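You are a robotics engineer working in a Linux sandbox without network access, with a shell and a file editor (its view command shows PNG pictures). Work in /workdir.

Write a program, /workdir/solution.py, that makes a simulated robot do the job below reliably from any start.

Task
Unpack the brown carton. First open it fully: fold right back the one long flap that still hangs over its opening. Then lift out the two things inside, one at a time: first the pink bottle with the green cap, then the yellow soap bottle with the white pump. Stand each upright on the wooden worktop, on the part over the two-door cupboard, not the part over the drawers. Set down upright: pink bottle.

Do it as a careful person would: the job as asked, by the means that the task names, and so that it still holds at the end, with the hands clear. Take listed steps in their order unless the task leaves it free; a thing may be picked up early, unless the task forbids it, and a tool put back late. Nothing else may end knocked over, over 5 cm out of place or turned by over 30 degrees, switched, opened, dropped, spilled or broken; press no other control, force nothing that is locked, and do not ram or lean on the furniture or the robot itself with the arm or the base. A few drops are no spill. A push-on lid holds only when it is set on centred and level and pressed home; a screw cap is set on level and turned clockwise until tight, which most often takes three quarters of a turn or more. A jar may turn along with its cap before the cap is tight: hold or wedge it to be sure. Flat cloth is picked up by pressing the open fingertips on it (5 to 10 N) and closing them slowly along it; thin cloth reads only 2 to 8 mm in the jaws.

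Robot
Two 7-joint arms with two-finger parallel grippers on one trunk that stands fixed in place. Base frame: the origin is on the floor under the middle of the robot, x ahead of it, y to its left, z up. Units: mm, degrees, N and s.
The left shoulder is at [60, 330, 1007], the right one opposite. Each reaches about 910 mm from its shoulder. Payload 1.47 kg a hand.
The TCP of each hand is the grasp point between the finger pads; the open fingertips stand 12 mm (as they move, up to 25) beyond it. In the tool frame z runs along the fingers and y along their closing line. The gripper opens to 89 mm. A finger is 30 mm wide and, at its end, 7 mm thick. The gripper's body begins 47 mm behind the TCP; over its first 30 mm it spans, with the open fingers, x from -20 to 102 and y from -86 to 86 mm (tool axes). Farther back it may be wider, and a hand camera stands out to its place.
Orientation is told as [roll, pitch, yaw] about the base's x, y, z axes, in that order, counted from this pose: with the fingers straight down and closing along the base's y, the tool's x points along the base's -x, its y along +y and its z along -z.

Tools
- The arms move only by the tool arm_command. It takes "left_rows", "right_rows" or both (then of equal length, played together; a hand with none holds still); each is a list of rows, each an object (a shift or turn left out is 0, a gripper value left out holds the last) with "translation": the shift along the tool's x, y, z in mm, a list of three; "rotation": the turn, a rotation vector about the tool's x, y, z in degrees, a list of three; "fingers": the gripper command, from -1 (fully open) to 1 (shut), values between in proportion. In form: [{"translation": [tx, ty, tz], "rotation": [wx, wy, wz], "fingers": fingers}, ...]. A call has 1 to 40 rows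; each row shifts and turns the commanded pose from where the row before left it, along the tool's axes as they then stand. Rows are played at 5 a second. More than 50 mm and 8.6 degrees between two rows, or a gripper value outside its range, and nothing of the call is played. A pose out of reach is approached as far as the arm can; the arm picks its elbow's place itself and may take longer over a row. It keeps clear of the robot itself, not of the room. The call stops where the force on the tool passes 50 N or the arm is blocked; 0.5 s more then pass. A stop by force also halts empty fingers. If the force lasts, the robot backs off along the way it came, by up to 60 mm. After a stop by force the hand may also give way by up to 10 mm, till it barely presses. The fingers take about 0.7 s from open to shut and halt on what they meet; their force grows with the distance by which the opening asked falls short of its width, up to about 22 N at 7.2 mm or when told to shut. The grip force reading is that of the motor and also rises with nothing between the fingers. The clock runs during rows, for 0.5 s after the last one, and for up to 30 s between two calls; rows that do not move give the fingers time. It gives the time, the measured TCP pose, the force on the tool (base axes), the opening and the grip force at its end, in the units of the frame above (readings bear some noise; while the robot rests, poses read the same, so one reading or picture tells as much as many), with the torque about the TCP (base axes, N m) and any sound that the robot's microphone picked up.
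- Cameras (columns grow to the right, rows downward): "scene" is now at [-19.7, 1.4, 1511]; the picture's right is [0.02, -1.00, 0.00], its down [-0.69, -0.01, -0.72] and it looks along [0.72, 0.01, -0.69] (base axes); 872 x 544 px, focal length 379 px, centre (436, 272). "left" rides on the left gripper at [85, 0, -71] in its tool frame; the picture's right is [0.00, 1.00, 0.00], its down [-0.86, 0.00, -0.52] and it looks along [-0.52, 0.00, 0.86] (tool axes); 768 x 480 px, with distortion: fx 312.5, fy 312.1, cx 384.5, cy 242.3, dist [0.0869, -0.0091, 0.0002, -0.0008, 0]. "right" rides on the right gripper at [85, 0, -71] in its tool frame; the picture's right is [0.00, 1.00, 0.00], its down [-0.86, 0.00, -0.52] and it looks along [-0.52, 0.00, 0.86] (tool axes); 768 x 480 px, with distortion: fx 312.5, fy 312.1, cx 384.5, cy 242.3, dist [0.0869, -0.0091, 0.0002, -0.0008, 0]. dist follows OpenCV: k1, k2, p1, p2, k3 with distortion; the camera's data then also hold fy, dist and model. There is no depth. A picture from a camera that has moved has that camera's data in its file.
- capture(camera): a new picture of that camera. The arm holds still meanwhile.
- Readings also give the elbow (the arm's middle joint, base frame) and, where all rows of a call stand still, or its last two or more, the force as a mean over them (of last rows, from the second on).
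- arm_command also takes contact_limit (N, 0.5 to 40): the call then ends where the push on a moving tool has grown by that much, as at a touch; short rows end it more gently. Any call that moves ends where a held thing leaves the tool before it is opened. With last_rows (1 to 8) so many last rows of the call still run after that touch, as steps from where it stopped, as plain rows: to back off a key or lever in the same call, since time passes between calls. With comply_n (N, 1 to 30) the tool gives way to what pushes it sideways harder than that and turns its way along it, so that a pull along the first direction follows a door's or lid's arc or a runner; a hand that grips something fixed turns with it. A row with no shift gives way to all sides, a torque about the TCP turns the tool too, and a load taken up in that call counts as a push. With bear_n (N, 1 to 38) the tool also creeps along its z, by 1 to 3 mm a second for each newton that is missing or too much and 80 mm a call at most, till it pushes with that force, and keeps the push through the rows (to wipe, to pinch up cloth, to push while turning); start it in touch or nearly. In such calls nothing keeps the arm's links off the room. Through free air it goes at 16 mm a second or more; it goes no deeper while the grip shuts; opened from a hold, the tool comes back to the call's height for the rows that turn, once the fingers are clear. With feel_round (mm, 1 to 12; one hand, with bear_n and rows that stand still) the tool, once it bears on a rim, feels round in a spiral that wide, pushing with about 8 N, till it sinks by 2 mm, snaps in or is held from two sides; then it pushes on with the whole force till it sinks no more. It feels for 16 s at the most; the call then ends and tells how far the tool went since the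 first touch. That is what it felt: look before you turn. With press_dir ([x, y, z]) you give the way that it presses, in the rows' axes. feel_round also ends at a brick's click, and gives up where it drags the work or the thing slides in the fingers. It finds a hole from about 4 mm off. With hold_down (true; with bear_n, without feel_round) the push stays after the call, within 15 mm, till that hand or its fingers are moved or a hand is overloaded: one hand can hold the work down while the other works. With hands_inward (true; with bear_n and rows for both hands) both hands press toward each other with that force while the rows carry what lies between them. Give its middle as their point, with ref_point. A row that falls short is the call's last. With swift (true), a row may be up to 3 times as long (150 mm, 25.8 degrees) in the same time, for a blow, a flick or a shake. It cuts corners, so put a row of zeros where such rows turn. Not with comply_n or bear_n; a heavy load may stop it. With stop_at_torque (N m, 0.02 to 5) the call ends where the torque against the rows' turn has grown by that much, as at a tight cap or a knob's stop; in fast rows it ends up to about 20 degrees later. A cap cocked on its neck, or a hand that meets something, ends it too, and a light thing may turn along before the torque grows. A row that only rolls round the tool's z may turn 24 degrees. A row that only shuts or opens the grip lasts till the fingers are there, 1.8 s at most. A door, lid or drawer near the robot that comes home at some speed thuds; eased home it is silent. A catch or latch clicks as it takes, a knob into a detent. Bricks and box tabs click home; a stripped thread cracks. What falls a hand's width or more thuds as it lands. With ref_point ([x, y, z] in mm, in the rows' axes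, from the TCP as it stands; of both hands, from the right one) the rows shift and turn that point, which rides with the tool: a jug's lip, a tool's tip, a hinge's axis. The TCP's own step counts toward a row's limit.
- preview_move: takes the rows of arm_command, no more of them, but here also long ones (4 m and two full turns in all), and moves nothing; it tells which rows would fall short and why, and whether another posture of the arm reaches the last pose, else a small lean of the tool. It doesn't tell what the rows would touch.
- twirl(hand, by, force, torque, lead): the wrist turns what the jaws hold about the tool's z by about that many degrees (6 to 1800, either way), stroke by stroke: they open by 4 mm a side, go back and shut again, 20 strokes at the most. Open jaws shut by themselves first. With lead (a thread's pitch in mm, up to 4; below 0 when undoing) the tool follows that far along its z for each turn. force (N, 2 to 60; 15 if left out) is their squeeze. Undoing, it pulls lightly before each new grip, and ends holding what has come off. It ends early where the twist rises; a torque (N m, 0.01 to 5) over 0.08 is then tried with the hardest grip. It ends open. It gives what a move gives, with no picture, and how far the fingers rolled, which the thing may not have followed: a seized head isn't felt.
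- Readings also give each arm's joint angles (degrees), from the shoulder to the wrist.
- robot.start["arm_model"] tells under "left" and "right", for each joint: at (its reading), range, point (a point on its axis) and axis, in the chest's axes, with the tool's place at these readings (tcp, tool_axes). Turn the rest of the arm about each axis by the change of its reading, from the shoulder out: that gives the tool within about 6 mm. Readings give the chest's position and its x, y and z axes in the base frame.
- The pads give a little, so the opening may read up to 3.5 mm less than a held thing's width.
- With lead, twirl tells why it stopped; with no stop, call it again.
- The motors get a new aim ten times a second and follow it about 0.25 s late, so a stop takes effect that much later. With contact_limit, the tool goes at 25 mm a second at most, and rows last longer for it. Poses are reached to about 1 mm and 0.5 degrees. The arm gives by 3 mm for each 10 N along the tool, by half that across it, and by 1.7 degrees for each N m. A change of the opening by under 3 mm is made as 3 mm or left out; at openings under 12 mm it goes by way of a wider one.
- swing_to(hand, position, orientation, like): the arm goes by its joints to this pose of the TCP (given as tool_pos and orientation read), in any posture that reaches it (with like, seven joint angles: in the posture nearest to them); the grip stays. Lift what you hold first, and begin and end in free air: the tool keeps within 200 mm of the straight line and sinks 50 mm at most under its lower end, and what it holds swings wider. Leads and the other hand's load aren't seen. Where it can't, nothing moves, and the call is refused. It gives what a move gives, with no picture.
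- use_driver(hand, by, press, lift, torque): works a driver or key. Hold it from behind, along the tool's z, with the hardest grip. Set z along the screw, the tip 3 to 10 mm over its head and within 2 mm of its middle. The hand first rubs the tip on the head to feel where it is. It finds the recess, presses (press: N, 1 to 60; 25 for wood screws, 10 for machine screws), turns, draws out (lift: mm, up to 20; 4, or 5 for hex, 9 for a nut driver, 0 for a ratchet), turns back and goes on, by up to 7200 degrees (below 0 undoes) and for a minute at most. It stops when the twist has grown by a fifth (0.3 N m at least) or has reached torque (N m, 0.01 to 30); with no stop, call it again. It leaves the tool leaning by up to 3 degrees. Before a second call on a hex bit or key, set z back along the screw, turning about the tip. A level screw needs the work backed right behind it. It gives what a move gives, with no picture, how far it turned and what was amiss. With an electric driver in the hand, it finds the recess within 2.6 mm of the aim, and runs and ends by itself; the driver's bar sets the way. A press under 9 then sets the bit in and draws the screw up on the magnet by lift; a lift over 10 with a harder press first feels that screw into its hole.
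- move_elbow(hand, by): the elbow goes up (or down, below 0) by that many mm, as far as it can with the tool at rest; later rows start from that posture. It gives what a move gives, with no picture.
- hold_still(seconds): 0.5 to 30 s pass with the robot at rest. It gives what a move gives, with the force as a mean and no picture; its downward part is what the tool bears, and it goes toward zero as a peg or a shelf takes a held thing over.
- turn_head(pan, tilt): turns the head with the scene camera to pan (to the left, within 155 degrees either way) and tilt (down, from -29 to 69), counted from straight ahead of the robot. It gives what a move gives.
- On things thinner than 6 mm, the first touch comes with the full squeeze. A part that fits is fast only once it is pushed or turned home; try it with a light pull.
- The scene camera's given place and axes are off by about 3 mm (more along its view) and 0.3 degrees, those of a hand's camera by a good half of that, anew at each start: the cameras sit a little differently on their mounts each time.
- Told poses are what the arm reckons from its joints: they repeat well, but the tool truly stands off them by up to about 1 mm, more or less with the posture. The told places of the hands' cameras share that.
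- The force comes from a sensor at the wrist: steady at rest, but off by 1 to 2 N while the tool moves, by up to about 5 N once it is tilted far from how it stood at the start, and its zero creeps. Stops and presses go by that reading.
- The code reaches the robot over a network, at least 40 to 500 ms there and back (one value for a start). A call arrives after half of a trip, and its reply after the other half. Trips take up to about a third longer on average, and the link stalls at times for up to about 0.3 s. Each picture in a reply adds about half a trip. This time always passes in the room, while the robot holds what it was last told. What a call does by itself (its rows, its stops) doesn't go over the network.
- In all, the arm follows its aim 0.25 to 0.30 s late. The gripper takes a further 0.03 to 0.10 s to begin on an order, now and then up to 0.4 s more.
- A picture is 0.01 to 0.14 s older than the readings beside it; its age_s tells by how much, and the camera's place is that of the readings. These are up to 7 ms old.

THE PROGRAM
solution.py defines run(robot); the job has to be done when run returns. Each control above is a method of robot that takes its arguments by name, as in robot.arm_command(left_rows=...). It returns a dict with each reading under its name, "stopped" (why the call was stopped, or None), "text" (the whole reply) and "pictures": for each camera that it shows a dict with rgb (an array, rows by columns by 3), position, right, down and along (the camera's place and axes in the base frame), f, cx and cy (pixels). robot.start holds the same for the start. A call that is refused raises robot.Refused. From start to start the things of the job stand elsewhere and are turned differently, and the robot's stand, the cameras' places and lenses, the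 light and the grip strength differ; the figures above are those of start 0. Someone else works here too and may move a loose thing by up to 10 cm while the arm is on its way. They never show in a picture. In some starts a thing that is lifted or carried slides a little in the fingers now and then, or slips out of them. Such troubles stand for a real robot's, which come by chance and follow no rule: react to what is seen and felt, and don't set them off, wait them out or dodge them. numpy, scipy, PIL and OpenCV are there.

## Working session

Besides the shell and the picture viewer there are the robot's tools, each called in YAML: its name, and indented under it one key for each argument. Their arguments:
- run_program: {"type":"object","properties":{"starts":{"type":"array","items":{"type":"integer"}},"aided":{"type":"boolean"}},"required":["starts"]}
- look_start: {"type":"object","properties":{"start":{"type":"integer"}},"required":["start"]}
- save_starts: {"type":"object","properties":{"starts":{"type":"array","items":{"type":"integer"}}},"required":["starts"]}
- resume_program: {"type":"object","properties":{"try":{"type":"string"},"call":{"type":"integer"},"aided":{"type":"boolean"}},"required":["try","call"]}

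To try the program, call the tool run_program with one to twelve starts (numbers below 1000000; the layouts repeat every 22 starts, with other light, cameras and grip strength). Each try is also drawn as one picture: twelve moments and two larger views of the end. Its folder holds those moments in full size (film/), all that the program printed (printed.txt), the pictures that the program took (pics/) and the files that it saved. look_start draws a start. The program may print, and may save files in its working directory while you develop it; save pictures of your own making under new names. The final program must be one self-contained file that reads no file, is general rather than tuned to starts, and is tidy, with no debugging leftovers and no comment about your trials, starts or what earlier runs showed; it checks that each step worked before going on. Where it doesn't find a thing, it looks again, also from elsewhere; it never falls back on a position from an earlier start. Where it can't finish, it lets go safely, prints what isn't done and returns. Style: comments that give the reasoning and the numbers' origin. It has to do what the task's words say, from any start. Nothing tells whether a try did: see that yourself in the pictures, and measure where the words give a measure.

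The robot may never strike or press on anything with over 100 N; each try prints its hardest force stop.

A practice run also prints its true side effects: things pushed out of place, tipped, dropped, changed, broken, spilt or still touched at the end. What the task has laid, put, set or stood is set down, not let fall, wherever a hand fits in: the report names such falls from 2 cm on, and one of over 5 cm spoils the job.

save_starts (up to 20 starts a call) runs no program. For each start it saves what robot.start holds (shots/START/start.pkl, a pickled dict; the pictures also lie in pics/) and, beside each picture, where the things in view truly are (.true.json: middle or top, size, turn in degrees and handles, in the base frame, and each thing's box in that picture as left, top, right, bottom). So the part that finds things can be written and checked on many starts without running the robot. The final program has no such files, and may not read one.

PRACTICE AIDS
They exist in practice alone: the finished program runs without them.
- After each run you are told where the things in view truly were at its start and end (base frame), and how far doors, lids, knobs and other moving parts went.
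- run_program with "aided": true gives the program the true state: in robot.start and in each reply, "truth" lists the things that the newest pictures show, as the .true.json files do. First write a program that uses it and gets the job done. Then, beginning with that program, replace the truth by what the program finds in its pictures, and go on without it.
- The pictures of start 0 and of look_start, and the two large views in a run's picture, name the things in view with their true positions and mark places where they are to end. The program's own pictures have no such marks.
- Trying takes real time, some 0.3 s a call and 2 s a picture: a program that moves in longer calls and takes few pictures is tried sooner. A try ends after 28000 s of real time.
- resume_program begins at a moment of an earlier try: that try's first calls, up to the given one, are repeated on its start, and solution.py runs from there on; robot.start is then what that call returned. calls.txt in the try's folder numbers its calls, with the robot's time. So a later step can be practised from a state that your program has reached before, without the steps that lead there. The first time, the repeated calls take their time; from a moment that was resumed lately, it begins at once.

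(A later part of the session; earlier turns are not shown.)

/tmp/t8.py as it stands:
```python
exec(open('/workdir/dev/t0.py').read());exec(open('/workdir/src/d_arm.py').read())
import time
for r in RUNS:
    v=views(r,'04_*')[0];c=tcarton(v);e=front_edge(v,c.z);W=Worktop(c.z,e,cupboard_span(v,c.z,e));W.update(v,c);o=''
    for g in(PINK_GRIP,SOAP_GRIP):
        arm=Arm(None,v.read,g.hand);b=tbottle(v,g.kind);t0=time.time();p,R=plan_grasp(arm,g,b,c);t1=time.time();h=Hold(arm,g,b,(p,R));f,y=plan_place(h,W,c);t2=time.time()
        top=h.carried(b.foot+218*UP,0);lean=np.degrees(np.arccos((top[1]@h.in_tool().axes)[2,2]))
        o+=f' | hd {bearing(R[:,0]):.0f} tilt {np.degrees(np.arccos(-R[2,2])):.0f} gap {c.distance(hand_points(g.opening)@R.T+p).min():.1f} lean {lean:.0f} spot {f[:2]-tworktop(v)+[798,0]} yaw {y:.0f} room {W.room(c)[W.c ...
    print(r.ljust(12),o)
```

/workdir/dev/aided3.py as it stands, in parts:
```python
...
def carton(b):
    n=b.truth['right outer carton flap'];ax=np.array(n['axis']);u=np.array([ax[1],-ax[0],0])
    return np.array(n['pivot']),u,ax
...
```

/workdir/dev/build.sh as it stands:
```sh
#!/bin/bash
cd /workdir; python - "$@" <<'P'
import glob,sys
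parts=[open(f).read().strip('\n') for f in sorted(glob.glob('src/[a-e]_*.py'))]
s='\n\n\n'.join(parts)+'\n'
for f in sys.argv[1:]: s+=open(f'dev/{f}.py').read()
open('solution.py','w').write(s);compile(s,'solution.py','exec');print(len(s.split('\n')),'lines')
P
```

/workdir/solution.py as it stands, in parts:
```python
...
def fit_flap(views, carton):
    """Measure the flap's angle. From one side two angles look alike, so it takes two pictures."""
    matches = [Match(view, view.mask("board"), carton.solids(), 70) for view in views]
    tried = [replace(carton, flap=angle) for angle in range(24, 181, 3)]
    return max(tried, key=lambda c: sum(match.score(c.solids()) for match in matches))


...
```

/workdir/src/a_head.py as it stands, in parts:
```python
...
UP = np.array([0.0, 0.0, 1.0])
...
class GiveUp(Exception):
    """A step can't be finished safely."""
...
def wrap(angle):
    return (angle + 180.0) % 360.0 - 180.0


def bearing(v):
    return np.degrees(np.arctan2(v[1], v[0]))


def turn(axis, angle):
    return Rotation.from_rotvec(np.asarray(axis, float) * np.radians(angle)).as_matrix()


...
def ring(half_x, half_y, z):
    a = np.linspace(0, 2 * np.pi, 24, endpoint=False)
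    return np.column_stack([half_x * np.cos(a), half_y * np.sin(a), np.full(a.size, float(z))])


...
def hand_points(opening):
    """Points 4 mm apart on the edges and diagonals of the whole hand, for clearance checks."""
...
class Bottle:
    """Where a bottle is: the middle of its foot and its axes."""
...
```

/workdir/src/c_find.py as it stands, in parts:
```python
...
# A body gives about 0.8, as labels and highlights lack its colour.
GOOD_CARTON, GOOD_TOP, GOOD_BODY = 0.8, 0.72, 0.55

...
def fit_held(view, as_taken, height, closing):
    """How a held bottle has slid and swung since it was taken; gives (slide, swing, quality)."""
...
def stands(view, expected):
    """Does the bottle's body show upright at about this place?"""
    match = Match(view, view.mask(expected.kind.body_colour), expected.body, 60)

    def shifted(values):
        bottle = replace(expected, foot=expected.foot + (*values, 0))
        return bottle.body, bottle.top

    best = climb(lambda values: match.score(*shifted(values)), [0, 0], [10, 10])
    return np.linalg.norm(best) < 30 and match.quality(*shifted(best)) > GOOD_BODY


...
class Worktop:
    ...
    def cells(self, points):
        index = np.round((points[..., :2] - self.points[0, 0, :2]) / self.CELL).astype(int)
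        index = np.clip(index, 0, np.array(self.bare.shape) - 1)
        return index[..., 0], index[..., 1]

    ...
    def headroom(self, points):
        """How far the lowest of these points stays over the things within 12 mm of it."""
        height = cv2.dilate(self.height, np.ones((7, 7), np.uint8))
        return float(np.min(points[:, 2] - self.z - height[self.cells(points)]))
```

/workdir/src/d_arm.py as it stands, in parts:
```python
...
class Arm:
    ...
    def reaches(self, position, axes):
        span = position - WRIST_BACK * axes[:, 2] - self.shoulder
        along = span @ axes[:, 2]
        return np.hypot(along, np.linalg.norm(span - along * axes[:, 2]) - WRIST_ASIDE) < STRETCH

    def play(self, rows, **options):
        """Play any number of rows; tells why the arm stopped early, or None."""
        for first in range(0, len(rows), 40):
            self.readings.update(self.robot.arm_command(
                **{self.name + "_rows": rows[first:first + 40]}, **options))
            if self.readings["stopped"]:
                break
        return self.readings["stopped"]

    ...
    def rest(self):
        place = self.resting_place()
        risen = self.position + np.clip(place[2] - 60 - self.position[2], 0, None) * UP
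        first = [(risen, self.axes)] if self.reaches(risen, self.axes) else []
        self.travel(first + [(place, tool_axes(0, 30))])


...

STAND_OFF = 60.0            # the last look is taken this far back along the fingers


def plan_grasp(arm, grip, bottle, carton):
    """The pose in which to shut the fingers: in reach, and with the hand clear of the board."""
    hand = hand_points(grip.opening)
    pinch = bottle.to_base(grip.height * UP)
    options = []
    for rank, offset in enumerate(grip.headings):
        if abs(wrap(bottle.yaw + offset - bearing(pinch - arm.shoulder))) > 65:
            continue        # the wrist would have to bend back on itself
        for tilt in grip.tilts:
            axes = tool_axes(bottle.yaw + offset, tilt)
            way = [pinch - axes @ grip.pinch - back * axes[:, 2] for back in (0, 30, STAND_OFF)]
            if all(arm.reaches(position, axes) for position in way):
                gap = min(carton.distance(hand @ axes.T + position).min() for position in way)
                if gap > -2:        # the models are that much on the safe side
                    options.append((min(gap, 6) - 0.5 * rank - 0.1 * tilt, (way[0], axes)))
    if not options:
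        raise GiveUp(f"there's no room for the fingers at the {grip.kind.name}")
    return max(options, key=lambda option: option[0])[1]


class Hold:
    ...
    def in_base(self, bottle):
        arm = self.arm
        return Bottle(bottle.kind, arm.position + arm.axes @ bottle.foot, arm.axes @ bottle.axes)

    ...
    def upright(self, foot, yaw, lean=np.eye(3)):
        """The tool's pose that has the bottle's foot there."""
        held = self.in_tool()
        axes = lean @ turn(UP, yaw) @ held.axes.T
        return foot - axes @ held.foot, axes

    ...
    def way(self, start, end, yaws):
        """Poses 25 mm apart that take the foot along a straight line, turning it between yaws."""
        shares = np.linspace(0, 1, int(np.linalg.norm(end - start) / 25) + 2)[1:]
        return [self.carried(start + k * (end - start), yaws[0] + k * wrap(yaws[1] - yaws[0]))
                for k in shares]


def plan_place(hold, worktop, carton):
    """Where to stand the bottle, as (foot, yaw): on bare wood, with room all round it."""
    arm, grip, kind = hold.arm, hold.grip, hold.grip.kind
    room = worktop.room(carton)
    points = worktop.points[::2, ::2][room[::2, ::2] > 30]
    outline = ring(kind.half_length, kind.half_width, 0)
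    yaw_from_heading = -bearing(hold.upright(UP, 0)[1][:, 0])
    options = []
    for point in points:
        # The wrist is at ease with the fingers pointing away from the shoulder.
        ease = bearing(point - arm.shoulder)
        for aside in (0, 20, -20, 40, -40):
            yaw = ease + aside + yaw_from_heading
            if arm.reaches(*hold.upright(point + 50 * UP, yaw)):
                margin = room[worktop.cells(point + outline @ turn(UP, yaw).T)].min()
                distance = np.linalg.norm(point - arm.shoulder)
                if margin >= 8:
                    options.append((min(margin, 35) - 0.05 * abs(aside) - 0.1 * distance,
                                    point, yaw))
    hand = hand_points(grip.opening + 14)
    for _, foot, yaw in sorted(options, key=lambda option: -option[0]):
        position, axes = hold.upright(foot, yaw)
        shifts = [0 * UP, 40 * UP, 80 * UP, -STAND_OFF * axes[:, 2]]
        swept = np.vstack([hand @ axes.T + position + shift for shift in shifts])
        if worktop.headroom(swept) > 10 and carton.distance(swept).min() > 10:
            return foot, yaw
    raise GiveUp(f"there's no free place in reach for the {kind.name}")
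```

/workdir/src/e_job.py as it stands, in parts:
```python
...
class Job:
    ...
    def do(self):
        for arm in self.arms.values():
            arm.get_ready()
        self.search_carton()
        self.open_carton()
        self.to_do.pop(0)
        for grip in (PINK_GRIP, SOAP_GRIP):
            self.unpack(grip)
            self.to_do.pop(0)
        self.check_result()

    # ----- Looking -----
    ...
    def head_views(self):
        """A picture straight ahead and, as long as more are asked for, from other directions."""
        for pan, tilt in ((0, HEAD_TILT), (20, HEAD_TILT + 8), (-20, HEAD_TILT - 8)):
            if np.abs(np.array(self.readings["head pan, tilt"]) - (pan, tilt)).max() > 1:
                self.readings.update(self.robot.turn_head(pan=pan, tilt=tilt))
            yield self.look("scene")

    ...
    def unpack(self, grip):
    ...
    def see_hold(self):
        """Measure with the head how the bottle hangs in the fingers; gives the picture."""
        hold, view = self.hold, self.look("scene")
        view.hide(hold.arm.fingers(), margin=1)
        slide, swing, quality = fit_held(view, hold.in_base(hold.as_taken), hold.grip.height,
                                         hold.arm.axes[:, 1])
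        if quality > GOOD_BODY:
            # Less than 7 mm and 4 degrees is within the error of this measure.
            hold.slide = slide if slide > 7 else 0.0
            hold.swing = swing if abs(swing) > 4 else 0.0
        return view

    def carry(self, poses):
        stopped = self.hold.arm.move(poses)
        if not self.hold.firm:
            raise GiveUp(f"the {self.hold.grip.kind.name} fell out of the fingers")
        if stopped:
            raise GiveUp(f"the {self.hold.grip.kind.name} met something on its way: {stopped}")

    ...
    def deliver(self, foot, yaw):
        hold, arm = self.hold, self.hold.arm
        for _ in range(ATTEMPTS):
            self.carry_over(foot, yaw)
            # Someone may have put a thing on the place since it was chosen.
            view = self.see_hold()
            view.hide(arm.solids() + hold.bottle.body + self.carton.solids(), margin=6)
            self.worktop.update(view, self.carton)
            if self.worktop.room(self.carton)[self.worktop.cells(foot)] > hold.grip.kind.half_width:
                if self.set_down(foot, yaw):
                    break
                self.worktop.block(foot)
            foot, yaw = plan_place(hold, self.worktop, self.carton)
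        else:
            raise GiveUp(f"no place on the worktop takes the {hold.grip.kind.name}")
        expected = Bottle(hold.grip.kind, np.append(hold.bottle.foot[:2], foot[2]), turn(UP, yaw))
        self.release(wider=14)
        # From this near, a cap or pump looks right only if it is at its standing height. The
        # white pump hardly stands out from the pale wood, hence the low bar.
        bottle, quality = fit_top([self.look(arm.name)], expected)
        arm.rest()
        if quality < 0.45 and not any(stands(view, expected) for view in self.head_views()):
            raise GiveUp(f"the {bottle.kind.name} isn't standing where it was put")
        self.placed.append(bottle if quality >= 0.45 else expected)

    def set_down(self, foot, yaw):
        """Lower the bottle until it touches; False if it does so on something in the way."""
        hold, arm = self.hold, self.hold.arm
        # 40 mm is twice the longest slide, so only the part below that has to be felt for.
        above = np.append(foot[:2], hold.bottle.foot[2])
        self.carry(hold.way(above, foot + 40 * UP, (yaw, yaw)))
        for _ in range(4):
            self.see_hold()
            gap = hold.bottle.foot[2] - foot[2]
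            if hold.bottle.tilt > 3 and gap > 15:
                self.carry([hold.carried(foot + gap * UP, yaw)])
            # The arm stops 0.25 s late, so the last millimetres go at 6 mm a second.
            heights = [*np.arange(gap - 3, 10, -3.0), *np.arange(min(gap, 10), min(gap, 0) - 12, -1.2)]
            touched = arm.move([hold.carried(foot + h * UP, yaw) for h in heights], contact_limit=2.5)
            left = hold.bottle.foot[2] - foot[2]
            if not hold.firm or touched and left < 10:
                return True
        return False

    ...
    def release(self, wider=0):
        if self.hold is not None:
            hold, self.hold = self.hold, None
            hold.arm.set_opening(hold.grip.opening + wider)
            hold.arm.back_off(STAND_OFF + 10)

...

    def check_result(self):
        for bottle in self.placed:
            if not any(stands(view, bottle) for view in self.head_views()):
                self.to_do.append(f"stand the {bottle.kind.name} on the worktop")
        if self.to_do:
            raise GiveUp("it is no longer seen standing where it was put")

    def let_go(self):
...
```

```bash
cd /workdir; cut -c1-200 runs/008_start11/log.txt; echo; tail -32 runs/008_start21/log.txt | cut -c1-200; ls runs/008_start21/pics | tr '\n' ' '
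```

```text
get_ready<<module> l 9 t 2.5 [329.5, 399.4, 1249.5] [-0.2, 0.0, -0.2] F [-0.3, -0.3, -0.2] op 88.8 q [  45  -35  -30   93  -19  118 -169] 
get_ready<<module> l 9 t 5.0 [330.0, 399.4, 1249.7] [0.1, -0.2, -179.9] F [-0.4, -0.1, -0.4] op 88.8 q [ -5 -26  -5  94  -3 113 -11] 
rest<get_ready l 5 t 6.7 [330.0, 399.6, 1249.3] [-0.1, 30.1, 179.9] F [-0.2, 0.1, 0.1] op 88.8 q [ -6 -52  -7 120   0  82 -11] 
get_ready<<module> r 5 t 8.3 [329.2, -400.7, 1249.8] [0.2, 0.0, 0.1] F [0.2, 0.2, 0.0] op 88.8 q [  68  -44  -34   91  -28  124 -156] 
get_ready<<module> r 9 t 10.7 [330.3, -400.3, 1250.2] [-0.1, -0.1, 179.8] F [-0.1, -0.2, 0.0] op 88.8 q [ 12 -28 -15  93  -7 114  -4] 
rest<get_ready r 5 t 12.4 [329.1, -399.9, 1249.6] [0.3, 29.8, -179.7] F [0.0, -0.1, -0.1] op 88.8 q [ 11 -54 -12 120 -11  84  -1] 
head_views<search_carton turn_head {'pan': 0, 'tilt': 42.0}
head_views<search_carton capture {'camera': 'scene'}
     carton_quality [  0.   0. 870.   0.  35.] 0.00 0.00s
     carton_quality [ 607.2 -108.1  870.    -0.7   35. ] 0.93 0.00s
measure_carton<open_carton r 10 t 17.3 [556.9, -118.3, 1232.4] [0.0, 55.2, -160.6] F [0.4, -0.3, -0.2] op 88.8 q [ 20 -21   3 122  -6  24   8] 
measure_carton<open_carton capture {'camera': 'right'}
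     carton_quality [ 604.8 -101.3  867.    -0.3   35. ] 0.99 0.00s
push_flap<open_carton r 4 t 19.7 [512.3, -131.1, 1111.5] [0.0, 55.3, -160.6] F [0.1, -0.2, -0.1] op 0.0 q [ 17 -28   6 147  -8   6  12] 
push_flap<open_carton capture {'camera': 'right'}
     carton_quality [ 604.8 -100.6  867.    -0.2   35. ] 0.98 0.01s
push_flap<open_carton r 7 t 21.9 [595.0, -111.0, 1071.4] [-0.3, 54.7, -160.3] F [-0.1, 0.1, -0.4] op 0.0 q [ 10  -7  10 135 -12  -3  13] 
push_flap<open_carton r 17 t 26.1 [717.3, -107.8, 1096.1] [0.1, 55.2, -160.0] F [0.3, -0.2, 0.0] op 0.0 q [ 14  12   5 108   2   4  -4] 
push_flap<open_carton r 10 t 28.2 [718.3, -107.1, 1090.3] [0.1, 55.2, -160.0] F [0.2, -0.3, 0.4] op 0.0 q [ 14  13   5 109   2   3  -4] stopped in row 7 (right hand): the force on the tool changed by 
push_flap<open_carton r 2 t 29.2 [707.6, -106.9, 1130.0] [-0.2, 54.7, -160.6] F [0.4, -0.3, -0.5] op 0.0 q [ 16   9   3 107   0  10  -1] 
measure_carton<open_carton r 5 t 30.8 [554.9, -110.9, 1226.3] [0.3, 55.0, -159.9] F [0.7, 0.0, -0.3] op 88.4 q [ 18 -21   6 122  -4  24   8] 
measure_carton<open_carton capture {'camera': 'right'}
     carton_quality [ 604.2 -101.3  868.4   -0.3  170. ] 0.99 0.00s
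rest<open_carton r 11 t 33.9 [329.8, -400.0, 1250.1] [-0.3, 30.1, 179.9] F [0.4, -0.3, 0.3] op 88.4 q [  7 -54 -11 120  -8  83  -3] 
head_views<open_carton capture {'camera': 'scene'}
     fit_flap [ 604.2 -101.3  868.4   -0.3  168. ] 0.04s
head_views<survey capture {'camera': 'scene'}
     carton_quality [ 604.4 -101.6  868.4   -0.3  170. ] 0.95 0.00s
     front_edge [510.0, 0.0] 0.06s
     cupboard_span [-449.  445.] 0.01s
look_inside<reach_for l 13 t 37.7 [580.4, -22.6, 1200.5] [-0.2, 50.0, 127.1] F [0.0, 0.0, 0.7] op 70.0 q [ 24  -1   6 101  30  36 -40] 
look_inside<reach_for capture {'camera': 'left'}
     carton_quality [602.9 -98.2 868.4  -0.2 170. ] 0.98 0.00s
     fit_top [602.1 -48.9 873.4] yaw -1.6 0.95 0.03s
     plan_grasp [ 595.4  -39.7 1073.2] heading -54 tilt 35 gap 18.4 0.14s
reach_for<unpack l 2 t 39.1 [574.6, -10.6, 1120.6] [0.1, 35.3, 126.7] F [0.0, 0.3, 0.8] op 70.0 q [ 24   4   6 101  19  44 -33] 
reach_for<unpack capture {'camera': 'left'}
     fit_top [601.5 -48.3 873.4] yaw 1.3 0.96 0.01s
     fit_top [601.7 -48.6 873.4] yaw -0.1 0.95 0.02s
     plan_place [578.  331.  868.4] yaw 54 room 68 0.28s
take<unpack l 6 t 42.5 [595.2, -40.0, 1072.9] [-0.2, 34.8, 126.6] F [0.0, -0.1, 0.3] op 70.0 q [ 26  11   7 100  17  38 -32] 
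set_opening<take l 2 t 43.9 [595.0, -40.0, 1072.7] [-0.3, 34.8, 126.5] F [-0.5, -0.2, 0.0] op 40.8 q [ 26  11   7 100  17  38 -32] 
lift<unpack l 11 t 46.9 [595.6, -38.4, 1291.1] [0.2, 35.2, 126.8] F [-0.1, 0.0, -2.7] op 40.8 q [ 26  23   7  46  10  78 -21] 
see_hold<lift capture {'camera': 'scene'}
     fit_held [-4.76, 0.77, 0.83] 0.02s
carry<carry_over l 17 t 51.1 [567.2, 331.2, 1291.9] [-0.1, 35.0, -179.8] F [-0.3, -0.2, -2.8] op 40.8 q [  8 -13  -7  91  -3  67   2] 
see_hold<deliver capture {'camera': 'scene'}
     fit_held [-11.19, -3.14, 0.73] 0.02s
carry<set_down l 8 t 53.7 [567.4, 331.3, 1107.3] [-0.2, 34.9, -179.4] F [-0.6, 0.1, -3.3] op 40.8 q [  7 -19  -6 127  -5  37   4] 
see_hold<set_down capture {'camera': 'scene'}
     fit_held [-9.84, -2.33, 0.74] 0.01s
set_down<deliver l 28 t 58.7 [567.2, 331.5, 1068.2] [-0.2, 34.9, -179.9] F [0.2, 0.1, -2.0] op 40.8 q [  7 -18  -7 133  -5  30   4] stopped in row 21 (left hand): the force on the tool changed by as m
set_opening<release l 2 t 60.1 [567.6, 331.4, 1068.1] [-0.2, 34.6, -179.9] F [0.0, 0.2, 0.3] op 84.4 q [  7 -18  -7 132  -5  31   3] 
back_off<release l 4 t 61.5 [527.6, 330.4, 1126.0] [-0.2, 34.6, -179.9] F [-0.5, -0.2, 0.2] op 84.4 q [  7 -27  -6 131  -5  42   4] 
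deliver<unpack capture {'camera': 'left'}
     fit_top [575.4 332.7 868.4] yaw 53.6 0.96 0.01s
rest<deliver l 8 t 64.7 [330.5, 399.6, 1250.1] [-0.3, 30.2, 179.9] F [-0.2, 0.3, -0.1] op 84.4 q [  3 -53 -10 120  -6  82  -5] 
head_views<survey capture {'camera': 'scene'}
     carton_quality [ 604.6 -101.7  868.4   -0.5  170. ] 0.95 0.00s
     front_edge [510.0, 0.0] 0.05s
     cupboard_span [-449.  445.] 0.00s
look_inside<reach_for r 9 t 68.2 [578.1, -182.1, 1198.1] [0.4, 50.0, -130.4] F [-0.1, 0.2, -0.2] op 42.0 q [ 51 -19 -38 114  26  43 -52] 
look_inside<reach_for capture {'camera': 'right'}
     carton_quality [ 604.  -100.4  868.4   -0.3  170. ] 0.98 0.00s
     fit_top [ 603.2 -150.2  873.4] yaw 0.3 0.94 0.07s
     plan_grasp [ 604.5 -148.6 1021.2] heading 50 tilt 12 gap 10.7 0.35s
reach_for<unpack r 5 t 71.3 [596.9, -156.9, 1080.4] [0.1, 12.0, -129.2] F [0.0, -0.3, 0.0] op 42.0 q [ 48  11 -36  90  14  72 -42] 
reach_for<unpack capture {'camera': 'right'}
     fit_top [ 600.7 -153.1  873.4] yaw -0.1 0.92 0.03s
     fit_top [ 602.6 -150.8  873.4] yaw 0.0 0.84 0.05s
     plan_place [ 578.  -373.   868.4] yaw -95 room 64 0.17s
take<unpack r 7 t 74.7 [603.7, -149.8, 1020.7] [-0.3, 11.8, -129.8] F [0.0, 0.0, 0.1] op 42.0 q [ 50  14 -39  97  18  64 -44] 
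set_opening<take r 2 t 75.9 [603.4, -149.6, 1020.6] [-0.2, 11.8, -129.7] F [-0.6, -0.2, -0.1] op 30.8 q [ 50  14 -39  97  18  64 -44] 
lift<unpack r 11 t 79.0 [598.4, -152.4, 1239.9] [0.9, 14.1, -129.8] F [0.1, 0.0, -3.8] op 30.8 q [ 35  23 -36  47  24 102 -40] 
see_hold<lift capture {'camera': 'scene'}
     fit_held [-1.61, -0.56, 0.87] 0.02s
carry<carry_over r 19 t 83.8 [578.6, -374.3, 1239.9] [-0.3, 11.9, 135.3] F [0.0, -0.1, -3.2] op 30.8 q [ 41  17 -58  60   9 100  32] 
see_hold<deliver capture {'camera': 'scene'}
     fit_held [7.3, 12.4, 0.58] 0.04s
carry<set_down r 9 t 86.5 [581.4, -376.0, 1061.8] [-0.3, -0.5, 135.1] F [-0.4, -0.3, -3.1] op 30.8 q [ 45  15 -59  90  14  82  30] 
see_hold<set_down capture {'camera': 'scene'}
     fit_held [7.58, 13.72, 0.58] 0.03s
set_down<deliver r 28 t 92.2 [582.1, -377.5, 1018.1] [-0.2, -1.9, 135.1] F [-0.2, -0.5, -2.3] op 30.8 q [ 44  17 -57  95  16  77  28] stopped in row 25 (right hand): the force on the tool changed by a
set_opening<release r 2 t 93.7 [582.1, -377.5, 1018.1] [-0.2, -1.9, 135.1] F [0.1, -0.3, 0.1] op 56.4 q [ 44  17 -57  95  16  77  28] 
back_off<release r 4 t 95.1 [582.9, -378.2, 1088.2] [-0.2, -1.9, 135.2] F [-0.3, -0.4, -0.1] op 56.4 q [ 40  18 -56  83  16  89  29] 
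deliver<unpack capture {'camera': 'right'}
     fit_top [ 548.6 -344.4  868.4] yaw -83.5 0.74 0.04s
rest<deliver r 10 t 97.9 [330.5, -401.5, 1249.1] [0.1, 30.4, 180.0] F [0.0, -0.2, 0.0] op 56.4 q [ 47 -64 -19 118 -34  94  22] 
head_views<<genexpr> capture {'camera': 'scene'}
     stands True 0.01s
head_views<<genexpr> capture {'camera': 'scene'}
     stands True 0.02s

     fit_top [760.1 -99.6 875.5] yaw -0.2 0.92 0.02s
     fit_top [760.6 -98.6 875.5] yaw -0.2 0.91 0.03s
     plan_place [ 590.  -316.   870.5] yaw -49 room 76 0.30s
take<unpack r 6 t 88.0 [759.7, -99.2, 1025.3] [0.2, 22.2, -129.3] F [0.2, -0.1, -0.3] op 42.5 q [ 25  45 -22  51  31  70 -46] 
set_opening<take r 2 t 89.4 [759.7, -99.4, 1025.6] [0.3, 22.2, -129.3] F [-0.2, 0.1, -0.2] op 30.7 q [ 26  45 -22  51  31  70 -46] 
lift<unpack r 11 t 92.5 [721.0, -113.8, 1248.5] [10.4, 35.2, -124.5] F [0.7, 0.4, -3.9] op 30.7 q [ 27  31 -26  44  32  75 -44] 
see_hold<lift capture {'camera': 'scene'}
     fit_held [4.37, -0.48, 0.84] 0.02s
carry<carry_over r 12 t 96.4 [589.6, -314.9, 1241.6] [0.1, 22.5, -178.1] F [-0.5, 0.0, -3.1] op 30.7 q [ 39  -2 -36  81  -2  78   1] 
see_hold<deliver capture {'camera': 'scene'}
     fit_held [9.21, 5.02, 0.76] 0.02s
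carry<set_down r 7 t 99.2 [591.0, -315.0, 1070.2] [-0.3, 17.2, -178.7] F [-0.4, 0.3, -3.1] op 30.7 q [ 37  -4 -34 109  -3  57   2] 
see_hold<set_down capture {'camera': 'scene'}
     fit_held [6.16, 4.78, 0.78] 0.03s
set_down<deliver r 32 t 105.2 [591.0, -316.0, 1022.6] [0.3, 17.2, -178.0] F [-0.6, 0.1, -2.4] op 30.7 q [ 36  -3 -34 116  -2  49   1] stopped in row 23 (right hand): the force on the tool changed by a
set_opening<release r 2 t 106.9 [590.5, -315.9, 1022.8] [0.3, 17.2, -178.0] F [-0.6, 0.3, 0.3] op 56.4 q [ 36  -3 -34 116  -2  49   1] 
back_off<release r 4 t 108.5 [569.1, -316.2, 1089.0] [0.3, 17.4, -178.0] F [-0.8, 0.1, 0.3] op 55.9 q [ 36  -9 -32 111  -7  60   4] 
deliver<unpack capture {'camera': 'right'}
     fit_top [ 539.8 -314.9  870.5] yaw 40.2 0.64 0.03s
rest<deliver r 10 t 112.1 [330.1, -400.1, 1250.7] [0.1, 30.0, -179.9] F [-1.0, 0.1, 0.6] op 56.4 q [ 26 -57 -16 119 -21  87   9] 
head_views<<genexpr> capture {'camera': 'scene'}
     stands True 0.01s
head_views<<genexpr> capture {'camera': 'scene'}
     stands False 0.02s
head_views<<genexpr> turn_head {'pan': 20, 'tilt': 50.0}
head_views<<genexpr> capture {'camera': 'scene'}
     stands False 0.02s
head_views<<genexpr> turn_head {'pan': -20, 'tilt': 34.0}
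head_views<<genexpr> capture {'camera': 'scene'}
     stands False 0.02s
rest<let_go l 2 t 119.0 [330.2, 400.1, 1250.5] [-0.1, 30.0, 179.9] F [0.2, -0.3, 0.1] op 84.7 q [ 12 -54 -13 120 -11  84   0] 
rest<let_go r 2 t 120.3 [330.4, -399.8, 1250.4] [0.1, 30.0, -179.9] F [-0.9, 0.4, 0.5] op 56.4 q [ 26 -57 -16 119 -21  87   9] 
000_left.json 000_left.png 000_right.json 000_right.png 000_scene.json 000_scene.png 010_scene.json 010_scene.png 012_right.json 012_right.png 015_right.json 015_right.png 023_right.json 023_right.png 025_scene.json 025_scene.png 026_scene.json 026_scene.png 028_left.json 028_left.png 031_left.json 031_left.png 036_scene.json 036_scene.png 038_scene.json 038_scene.png 040_scene.json 040_scene.png 045_left.json 045_left.png 048_scene.json 048_scene.png 050_right.json 050_right.png 053_right.json 053_right.png 058_scene.json 058_scene.png 060_scene.json 060_scene.png 062_scene.json 062_scene.png 067_right.json 067_right.png 070_scene.json 070_scene.png 071_scene.json 071_scene.png 073_scene.json 073_scene.png 075_scene.json 075_scene.png 
```

View /workdir/runs/008_start11/film.png

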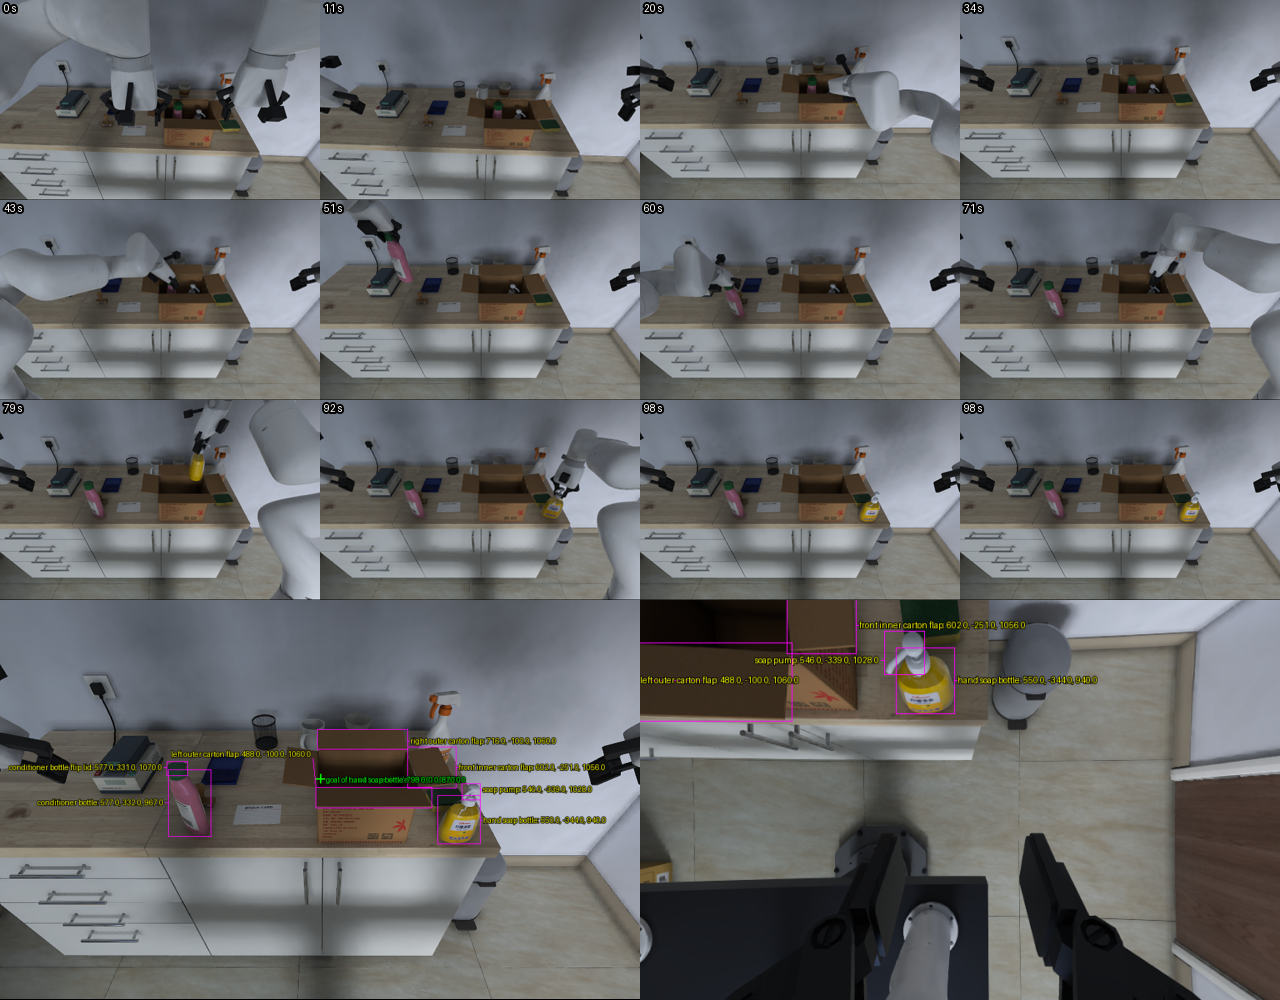

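```bash
cd /workdir; python - <<'E'
s=open('src/d_arm.py').read()
a=s.index('def plan_place')
s=s[:a]+'''def plan_place(hold, worktop, carton):
    """Where to stand the bottle, as (foot, yaw): on bare wood, with room all round it."""
    arm, grip, kind = hold.arm, hold.grip, hold.grip.kind
    room = worktop.room(carton)
    outline = ring(kind.half_length, kind.half_width, 0)
    options = []
    for point in worktop.points[::2, ::2][room[::2, ::2] > 30]:
        for aside in (0, 15, -15, 40, -40, 70, -70):
            # Best is the narrow side to the head, which then sees how the bottle hangs.
            for yaw in bearing(point) + aside + np.array([0, 180]):
                position, axes = hold.upright(point + 50 * UP, yaw)
                if not (arm.at_ease(point, bearing(axes[:, 0])) and arm.reaches(position, axes)):
                    continue
                margin = room[worktop.cells(point + outline @ turn(UP, yaw).T)].min()
                distance = np.linalg.norm(point - arm.shoulder)
                if margin >= 8:
                    merit = min(margin, 35) - 0.5 * abs(aside) - 0.1 * distance
                    options.append((merit, point, yaw))
    hand = hand_points(grip.opening + WIDER)
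    for _, foot, yaw in sorted(options, key=lambda option: -option[0]):
        position, axes = hold.upright(foot, yaw)
        shifts = [0 * UP, 40 * UP, 80 * UP, -STAND_OFF * axes[:, 2]]
        swept = np.vstack([hand @ axes.T + position + shift for shift in shifts])
        if worktop.headroom(swept) > 10 and carton.distance(swept).min() > 10:
            return foot, yaw
    raise GiveUp(f"there's no free place in reach for the {kind.name}")
'''
s=s.replace('''        if abs(wrap(bottle.yaw + offset - bearing(pinch - arm.shoulder))) > 65:
            continue        # the wrist would have to bend back on itself
''','''        if not arm.at_ease(pinch, bottle.yaw + offset):
            continue
''')
s=s.replace('''    def play(self''','''    def at_ease(self, point, heading):
        """The wrist has room as long as the fingers point roughly away from the shoulder."""
        return abs(wrap(heading - bearing(point - self.shoulder))) < 65

    def play(self''')
s=s.replace('''STAND_OFF = 60.0            # the last look is taken this far back along the fingers
''','''STAND_OFF = 60.0            # the last look is taken this far back along the fingers
WIDER = 14.0                # outside the carton there's room to open that much more
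''')
open('src/d_arm.py','w').write(s)
s=open('src/e_job.py').read()
a=s.index('        expected = Bottle(hold.grip.kind');b=s.index('    def set_down')
s=s[:a]+'''        self.release(WIDER)
        arm.rest()
        self.placed.append(Bottle(hold.grip.kind, foot, turn(UP, yaw)))

'''+s[b:]
a=s.index('        slide, swing, quality = fit_held');b=s.index('    def carry(self')
s=s[:a]+'''        as_taken = hold.in_base(hold.as_taken)
        slide, swing, quality = fit_held(view, as_taken, hold.grip.height, hold.arm.axes[:, 1])
        # From its wide side the label breaks up the outline, and a swing looks like a slide.
        edge_on = abs(wrap(2 * (as_taken.yaw - bearing(as_taken.foot - view.origin)))) < 2 * 25
        if edge_on and quality > GOOD_BODY:
            # Less than 7 mm and 4.5 degrees is within the error of this measure.
            hold.slide = slide if slide > 7 else 0.0
            hold.swing = swing if abs(swing) > 4.5 else 0.0
        return view

'''+s[b:]
s=s.replace('''            self.unpack(grip)
            self.to_do.pop(0)
        self.check_result()
''','''            self.unpack(grip)
            self.to_do.pop(0)
            self.check_placed()
''')
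s=s.replace('''    def check_result(self):
        for bottle in self.placed:
            if not any(stands(view, bottle) for view in self.head_views()):
                self.to_do.append(f"stand the {bottle.kind.name} on the worktop")
        if self.to_do:
            raise GiveUp("it is no longer seen standing where it was put")
''','''    def check_placed(self):
        """With the hands clear, see that what has been put down so far still stands."""
        for bottle in self.placed:
            if not any(stands(view, bottle) for view in self.head_views()):
                self.to_do.insert(0, f"stand the {bottle.kind.name} on the worktop")
                raise GiveUp(f"the {bottle.kind.name} isn't seen standing where it was put")
''')
open('src/e_job.py','w').write(s)
s=open('src/c_find.py').read()
s=s.replace("GOOD_CARTON, GOOD_TOP, GOOD_BODY = 0.8, 0.72, 0.55","GOOD_CARTON, GOOD_TOP, GOOD_BODY = 0.8, 0.72, 0.66")
s=s.replace("match.quality(*shifted(best)) > GOOD_BODY","match.quality(*shifted(best)) > 0.5")
open('src/c_find.py','w').write(s)
E
dev/build.sh logwrap; python /tmp/t8.py 2>/dev/null
```

```text
1255 lines
006_start11   | hd -52 tilt 35 gap 17.1 lean 0 spot [582. 373.] yaw 33 room 64 0.2 0.6 | hd 50 tilt 12 gap 10.5 lean 3 spot [ 582. -387.] yaw -34 room 64 0.4 0.6
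006_start18   | hd -52 tilt 35 gap 17.1 lean 13 spot [575. 325.] yaw 33 room 68 0.2 1.0 | hd 50 tilt 14 gap 9.0 lean 16 spot [ 591. -371.] yaw -29 room 68 0.3 0.9
006_start21   | hd -52 tilt 35 gap 17.1 lean 14 spot [582. 322.] yaw 33 room 68 0.1 0.9 | hd 50 tilt 22 gap 2.7 lean 16 spot [ 598. -366.] yaw -28 room 76 0.2 0.9
006_start9    | hd -52 tilt 35 gap 17.1 lean 8 spot [584. 330.] yaw 33 room 68 0.2 0.8 | hd 50 tilt 22 gap 2.7 lean 16 spot [ 600. -366.] yaw -28 room 76 0.2 0.8
007_start1    | hd -52 tilt 35 gap 17.1 lean 6 spot [584. 325.] yaw 33 room 68 0.1 0.6 | hd 50 tilt 12 gap 10.5 lean 14 spot [ 600. -363.] yaw -28 room 76 0.3 0.6
007_start10   | hd -52 tilt 35 gap 17.1 lean nan spot [579.1 326. ] yaw 33 room 68 0.1 0.4 | hd 50 tilt 12 gap 10.5 lean 5 spot [ 579.1 -378. ] yaw -30 room 52 0.4 0.4
007_start12   | hd -52 tilt 35 gap 17.1 lean 12 spot [588. 330.] yaw 33 room 68 0.2 0.9 | hd 50 tilt 16 gap 7.5 lean 15 spot [ 604. -366.] yaw -28 room 71 0.3 0.8
007_start2    | hd -52 tilt 35 gap 17.1 lean 6 spot [594. 331.] yaw 29 room 76 0.1 0.7 | hd 50 tilt 12 gap 10.5 lean 10 spot [ 594. -373.] yaw -32 room 76 0.3 0.6
007_start3    | hd -52 tilt 35 gap 17.1 lean 8 spot [588. 361.] yaw 33 room 68 0.2 0.7 | hd 50 tilt 12 gap 10.5 lean 16 spot [ 604. -375.] yaw -26 room 76 0.4 0.6
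007_start4    | hd -52 tilt 35 gap 17.1 lean 3 spot [575.1 322. ] yaw 33 room 68 0.2 0.7 | hd 50 tilt 12 gap 10.5 lean 11 spot [ 599.1 -366. ] yaw -28 room 76 0.4 0.7
007_start5    | hd -52 tilt 35 gap 17.1 lean nan spot [571.2 317. ] yaw 33 room 68 0.2 0.6 | hd 50 tilt 12 gap 10.5 lean 6 spot [ 579.2 -379. ] yaw -30 room 60 0.4 0.6
007_start6    | hd -52 tilt 35 gap 17.1 lean nan spot [584. 303.] yaw 31 room 62 0.2 0.6 | hd 50 tilt 12 gap 10.5 lean 5 spot [ 576. -377.] yaw -30 room 65 0.3 0.4
007_start7    | hd -52 tilt 35 gap 17.1 lean 4 spot [574. 305.] yaw 35 room 65 0.2 0.7 | hd 50 tilt 12 gap 10.5 lean 16 spot [ 590. -367.] yaw -24 room 68 0.3 0.6
007_start8    | hd -52 tilt 35 gap 17.1 lean 8 spot [580. 322.] yaw 33 room 68 0.1 0.7 | hd 50 tilt 20 gap 4.3 lean 17 spot [ 596. -366.] yaw -28 room 76 0.2 0.8
```

```bash
cd /workdir; python - <<'E'
s=open('src/d_arm.py').read()
s=s.replace('''                distance = np.linalg.norm(point - arm.shoulder)
                if margin >= 8:
                    merit = min(margin, 35) - 0.5 * abs(aside) - 0.1 * distance
''','''                if margin >= 8:
                    # Room counts most, up to 35 mm; then an easy reach and a short way.
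                    merit = (min(margin, 35) - 0.5 * abs(aside)
                             - 0.1 * np.linalg.norm(point - arm.shoulder)
                             - 0.04 * np.linalg.norm(point - carton.foot))
''')
open('src/d_arm.py','w').write(s)
E
dev/build.sh logwrap; python /tmp/t8.py 2>/dev/null | sed 's/hd [^s]*spot//g'
cat > dev/brief.sh <<'E'
#!/bin/bash
# brief.sh RUNPREFIX : one compact line per try
for d in /workdir/runs/$1_*; do echo "== $(basename $d) $(grep -v '^$' $d/printed.txt | grep -v '^Done' | cut -c1-110 | tr '\n' '|')"; grep -E 'fit_held|plan_place|fit_flap|stands False|set_down<.* t ' $d/log.txt | sed -E 's/ +fit_held / /; s/ [0-9.]+s$//; s/ +plan_place/ PLACE/; s/ +fit_flap.* ([0-9.]+) *\]/ flap \1/; s/^set_down<[a-z_]+ . [0-9]+ t [0-9.]+ \[[^,]*,[^,]*, ([0-9.]+)\].*op ([0-9.]+) q [^]]*\] *(stopped)?.*/ DOWN z\1 op\2 \3/; /^carry/d' | tr '\n' ' '; echo; done
E
chmod +x dev/brief.sh
```

```text
1257 lines
006_start11   |  [590. 301.] yaw 27 room 65 0.2 0.6 |  [ 582. -371.] yaw -33 room 64 0.3 0.5
006_start18   |  [583.  61.] yaw 11 room 62 0.1 0.9 |  [ 591. -371.] yaw -29 room 68 0.3 0.8
006_start21   |  [590. 306.] yaw 31 room 65 0.1 0.9 |  [ 598. -286.] yaw -22 room 73 0.2 0.9
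006_start9    |  [592. 314.] yaw 32 room 64 0.2 0.9 |  [ 600. -262.] yaw -19 room 76 0.2 0.9
007_start1    |  [592. 301.] yaw 31 room 61 0.1 0.7 |  [ 600. -355.] yaw -27 room 69 0.4 0.8
007_start10   |  [579.1 326. ] yaw 33 room 68 0.2 0.5 |  [ 579.1 -370. ] yaw -29 room 60 0.3 0.4
007_start12   |  [588.  58.] yaw 10 room 62 0.1 0.9 |  [ 604. -366.] yaw -28 room 71 0.3 0.7
007_start2    |  [594. 299.] yaw 27 room 62 0.2 0.6 |  [ 594. -373.] yaw -32 room 76 0.3 0.5
007_start3    |  [596. 305.] yaw 29 room 65 0.1 0.5 |  [ 604. -367.] yaw -26 room 80 0.4 0.6
007_start4    |  [583.1 306. ] yaw 31 room 66 0.2 0.7 |  [ 599.1 -366. ] yaw -28 room 76 0.4 0.6
007_start5    |  [571.2 317. ] yaw 33 room 68 0.2 0.6 |  [ 579.2 -371. ] yaw -29 room 68 0.4 0.5
007_start6    |  [584. 303.] yaw 31 room 62 0.2 0.5 |  [ 576. -377.] yaw -30 room 65 0.4 0.5
007_start7    |  [574. 305.] yaw 35 room 65 0.2 0.7 |  [ 590. -351.] yaw -23 room 68 0.3 0.5
007_start8    |  [588. 306.] yaw 31 room 61 0.2 0.7 |  [ 596. -262.] yaw -20 room 74 0.2 0.8
```

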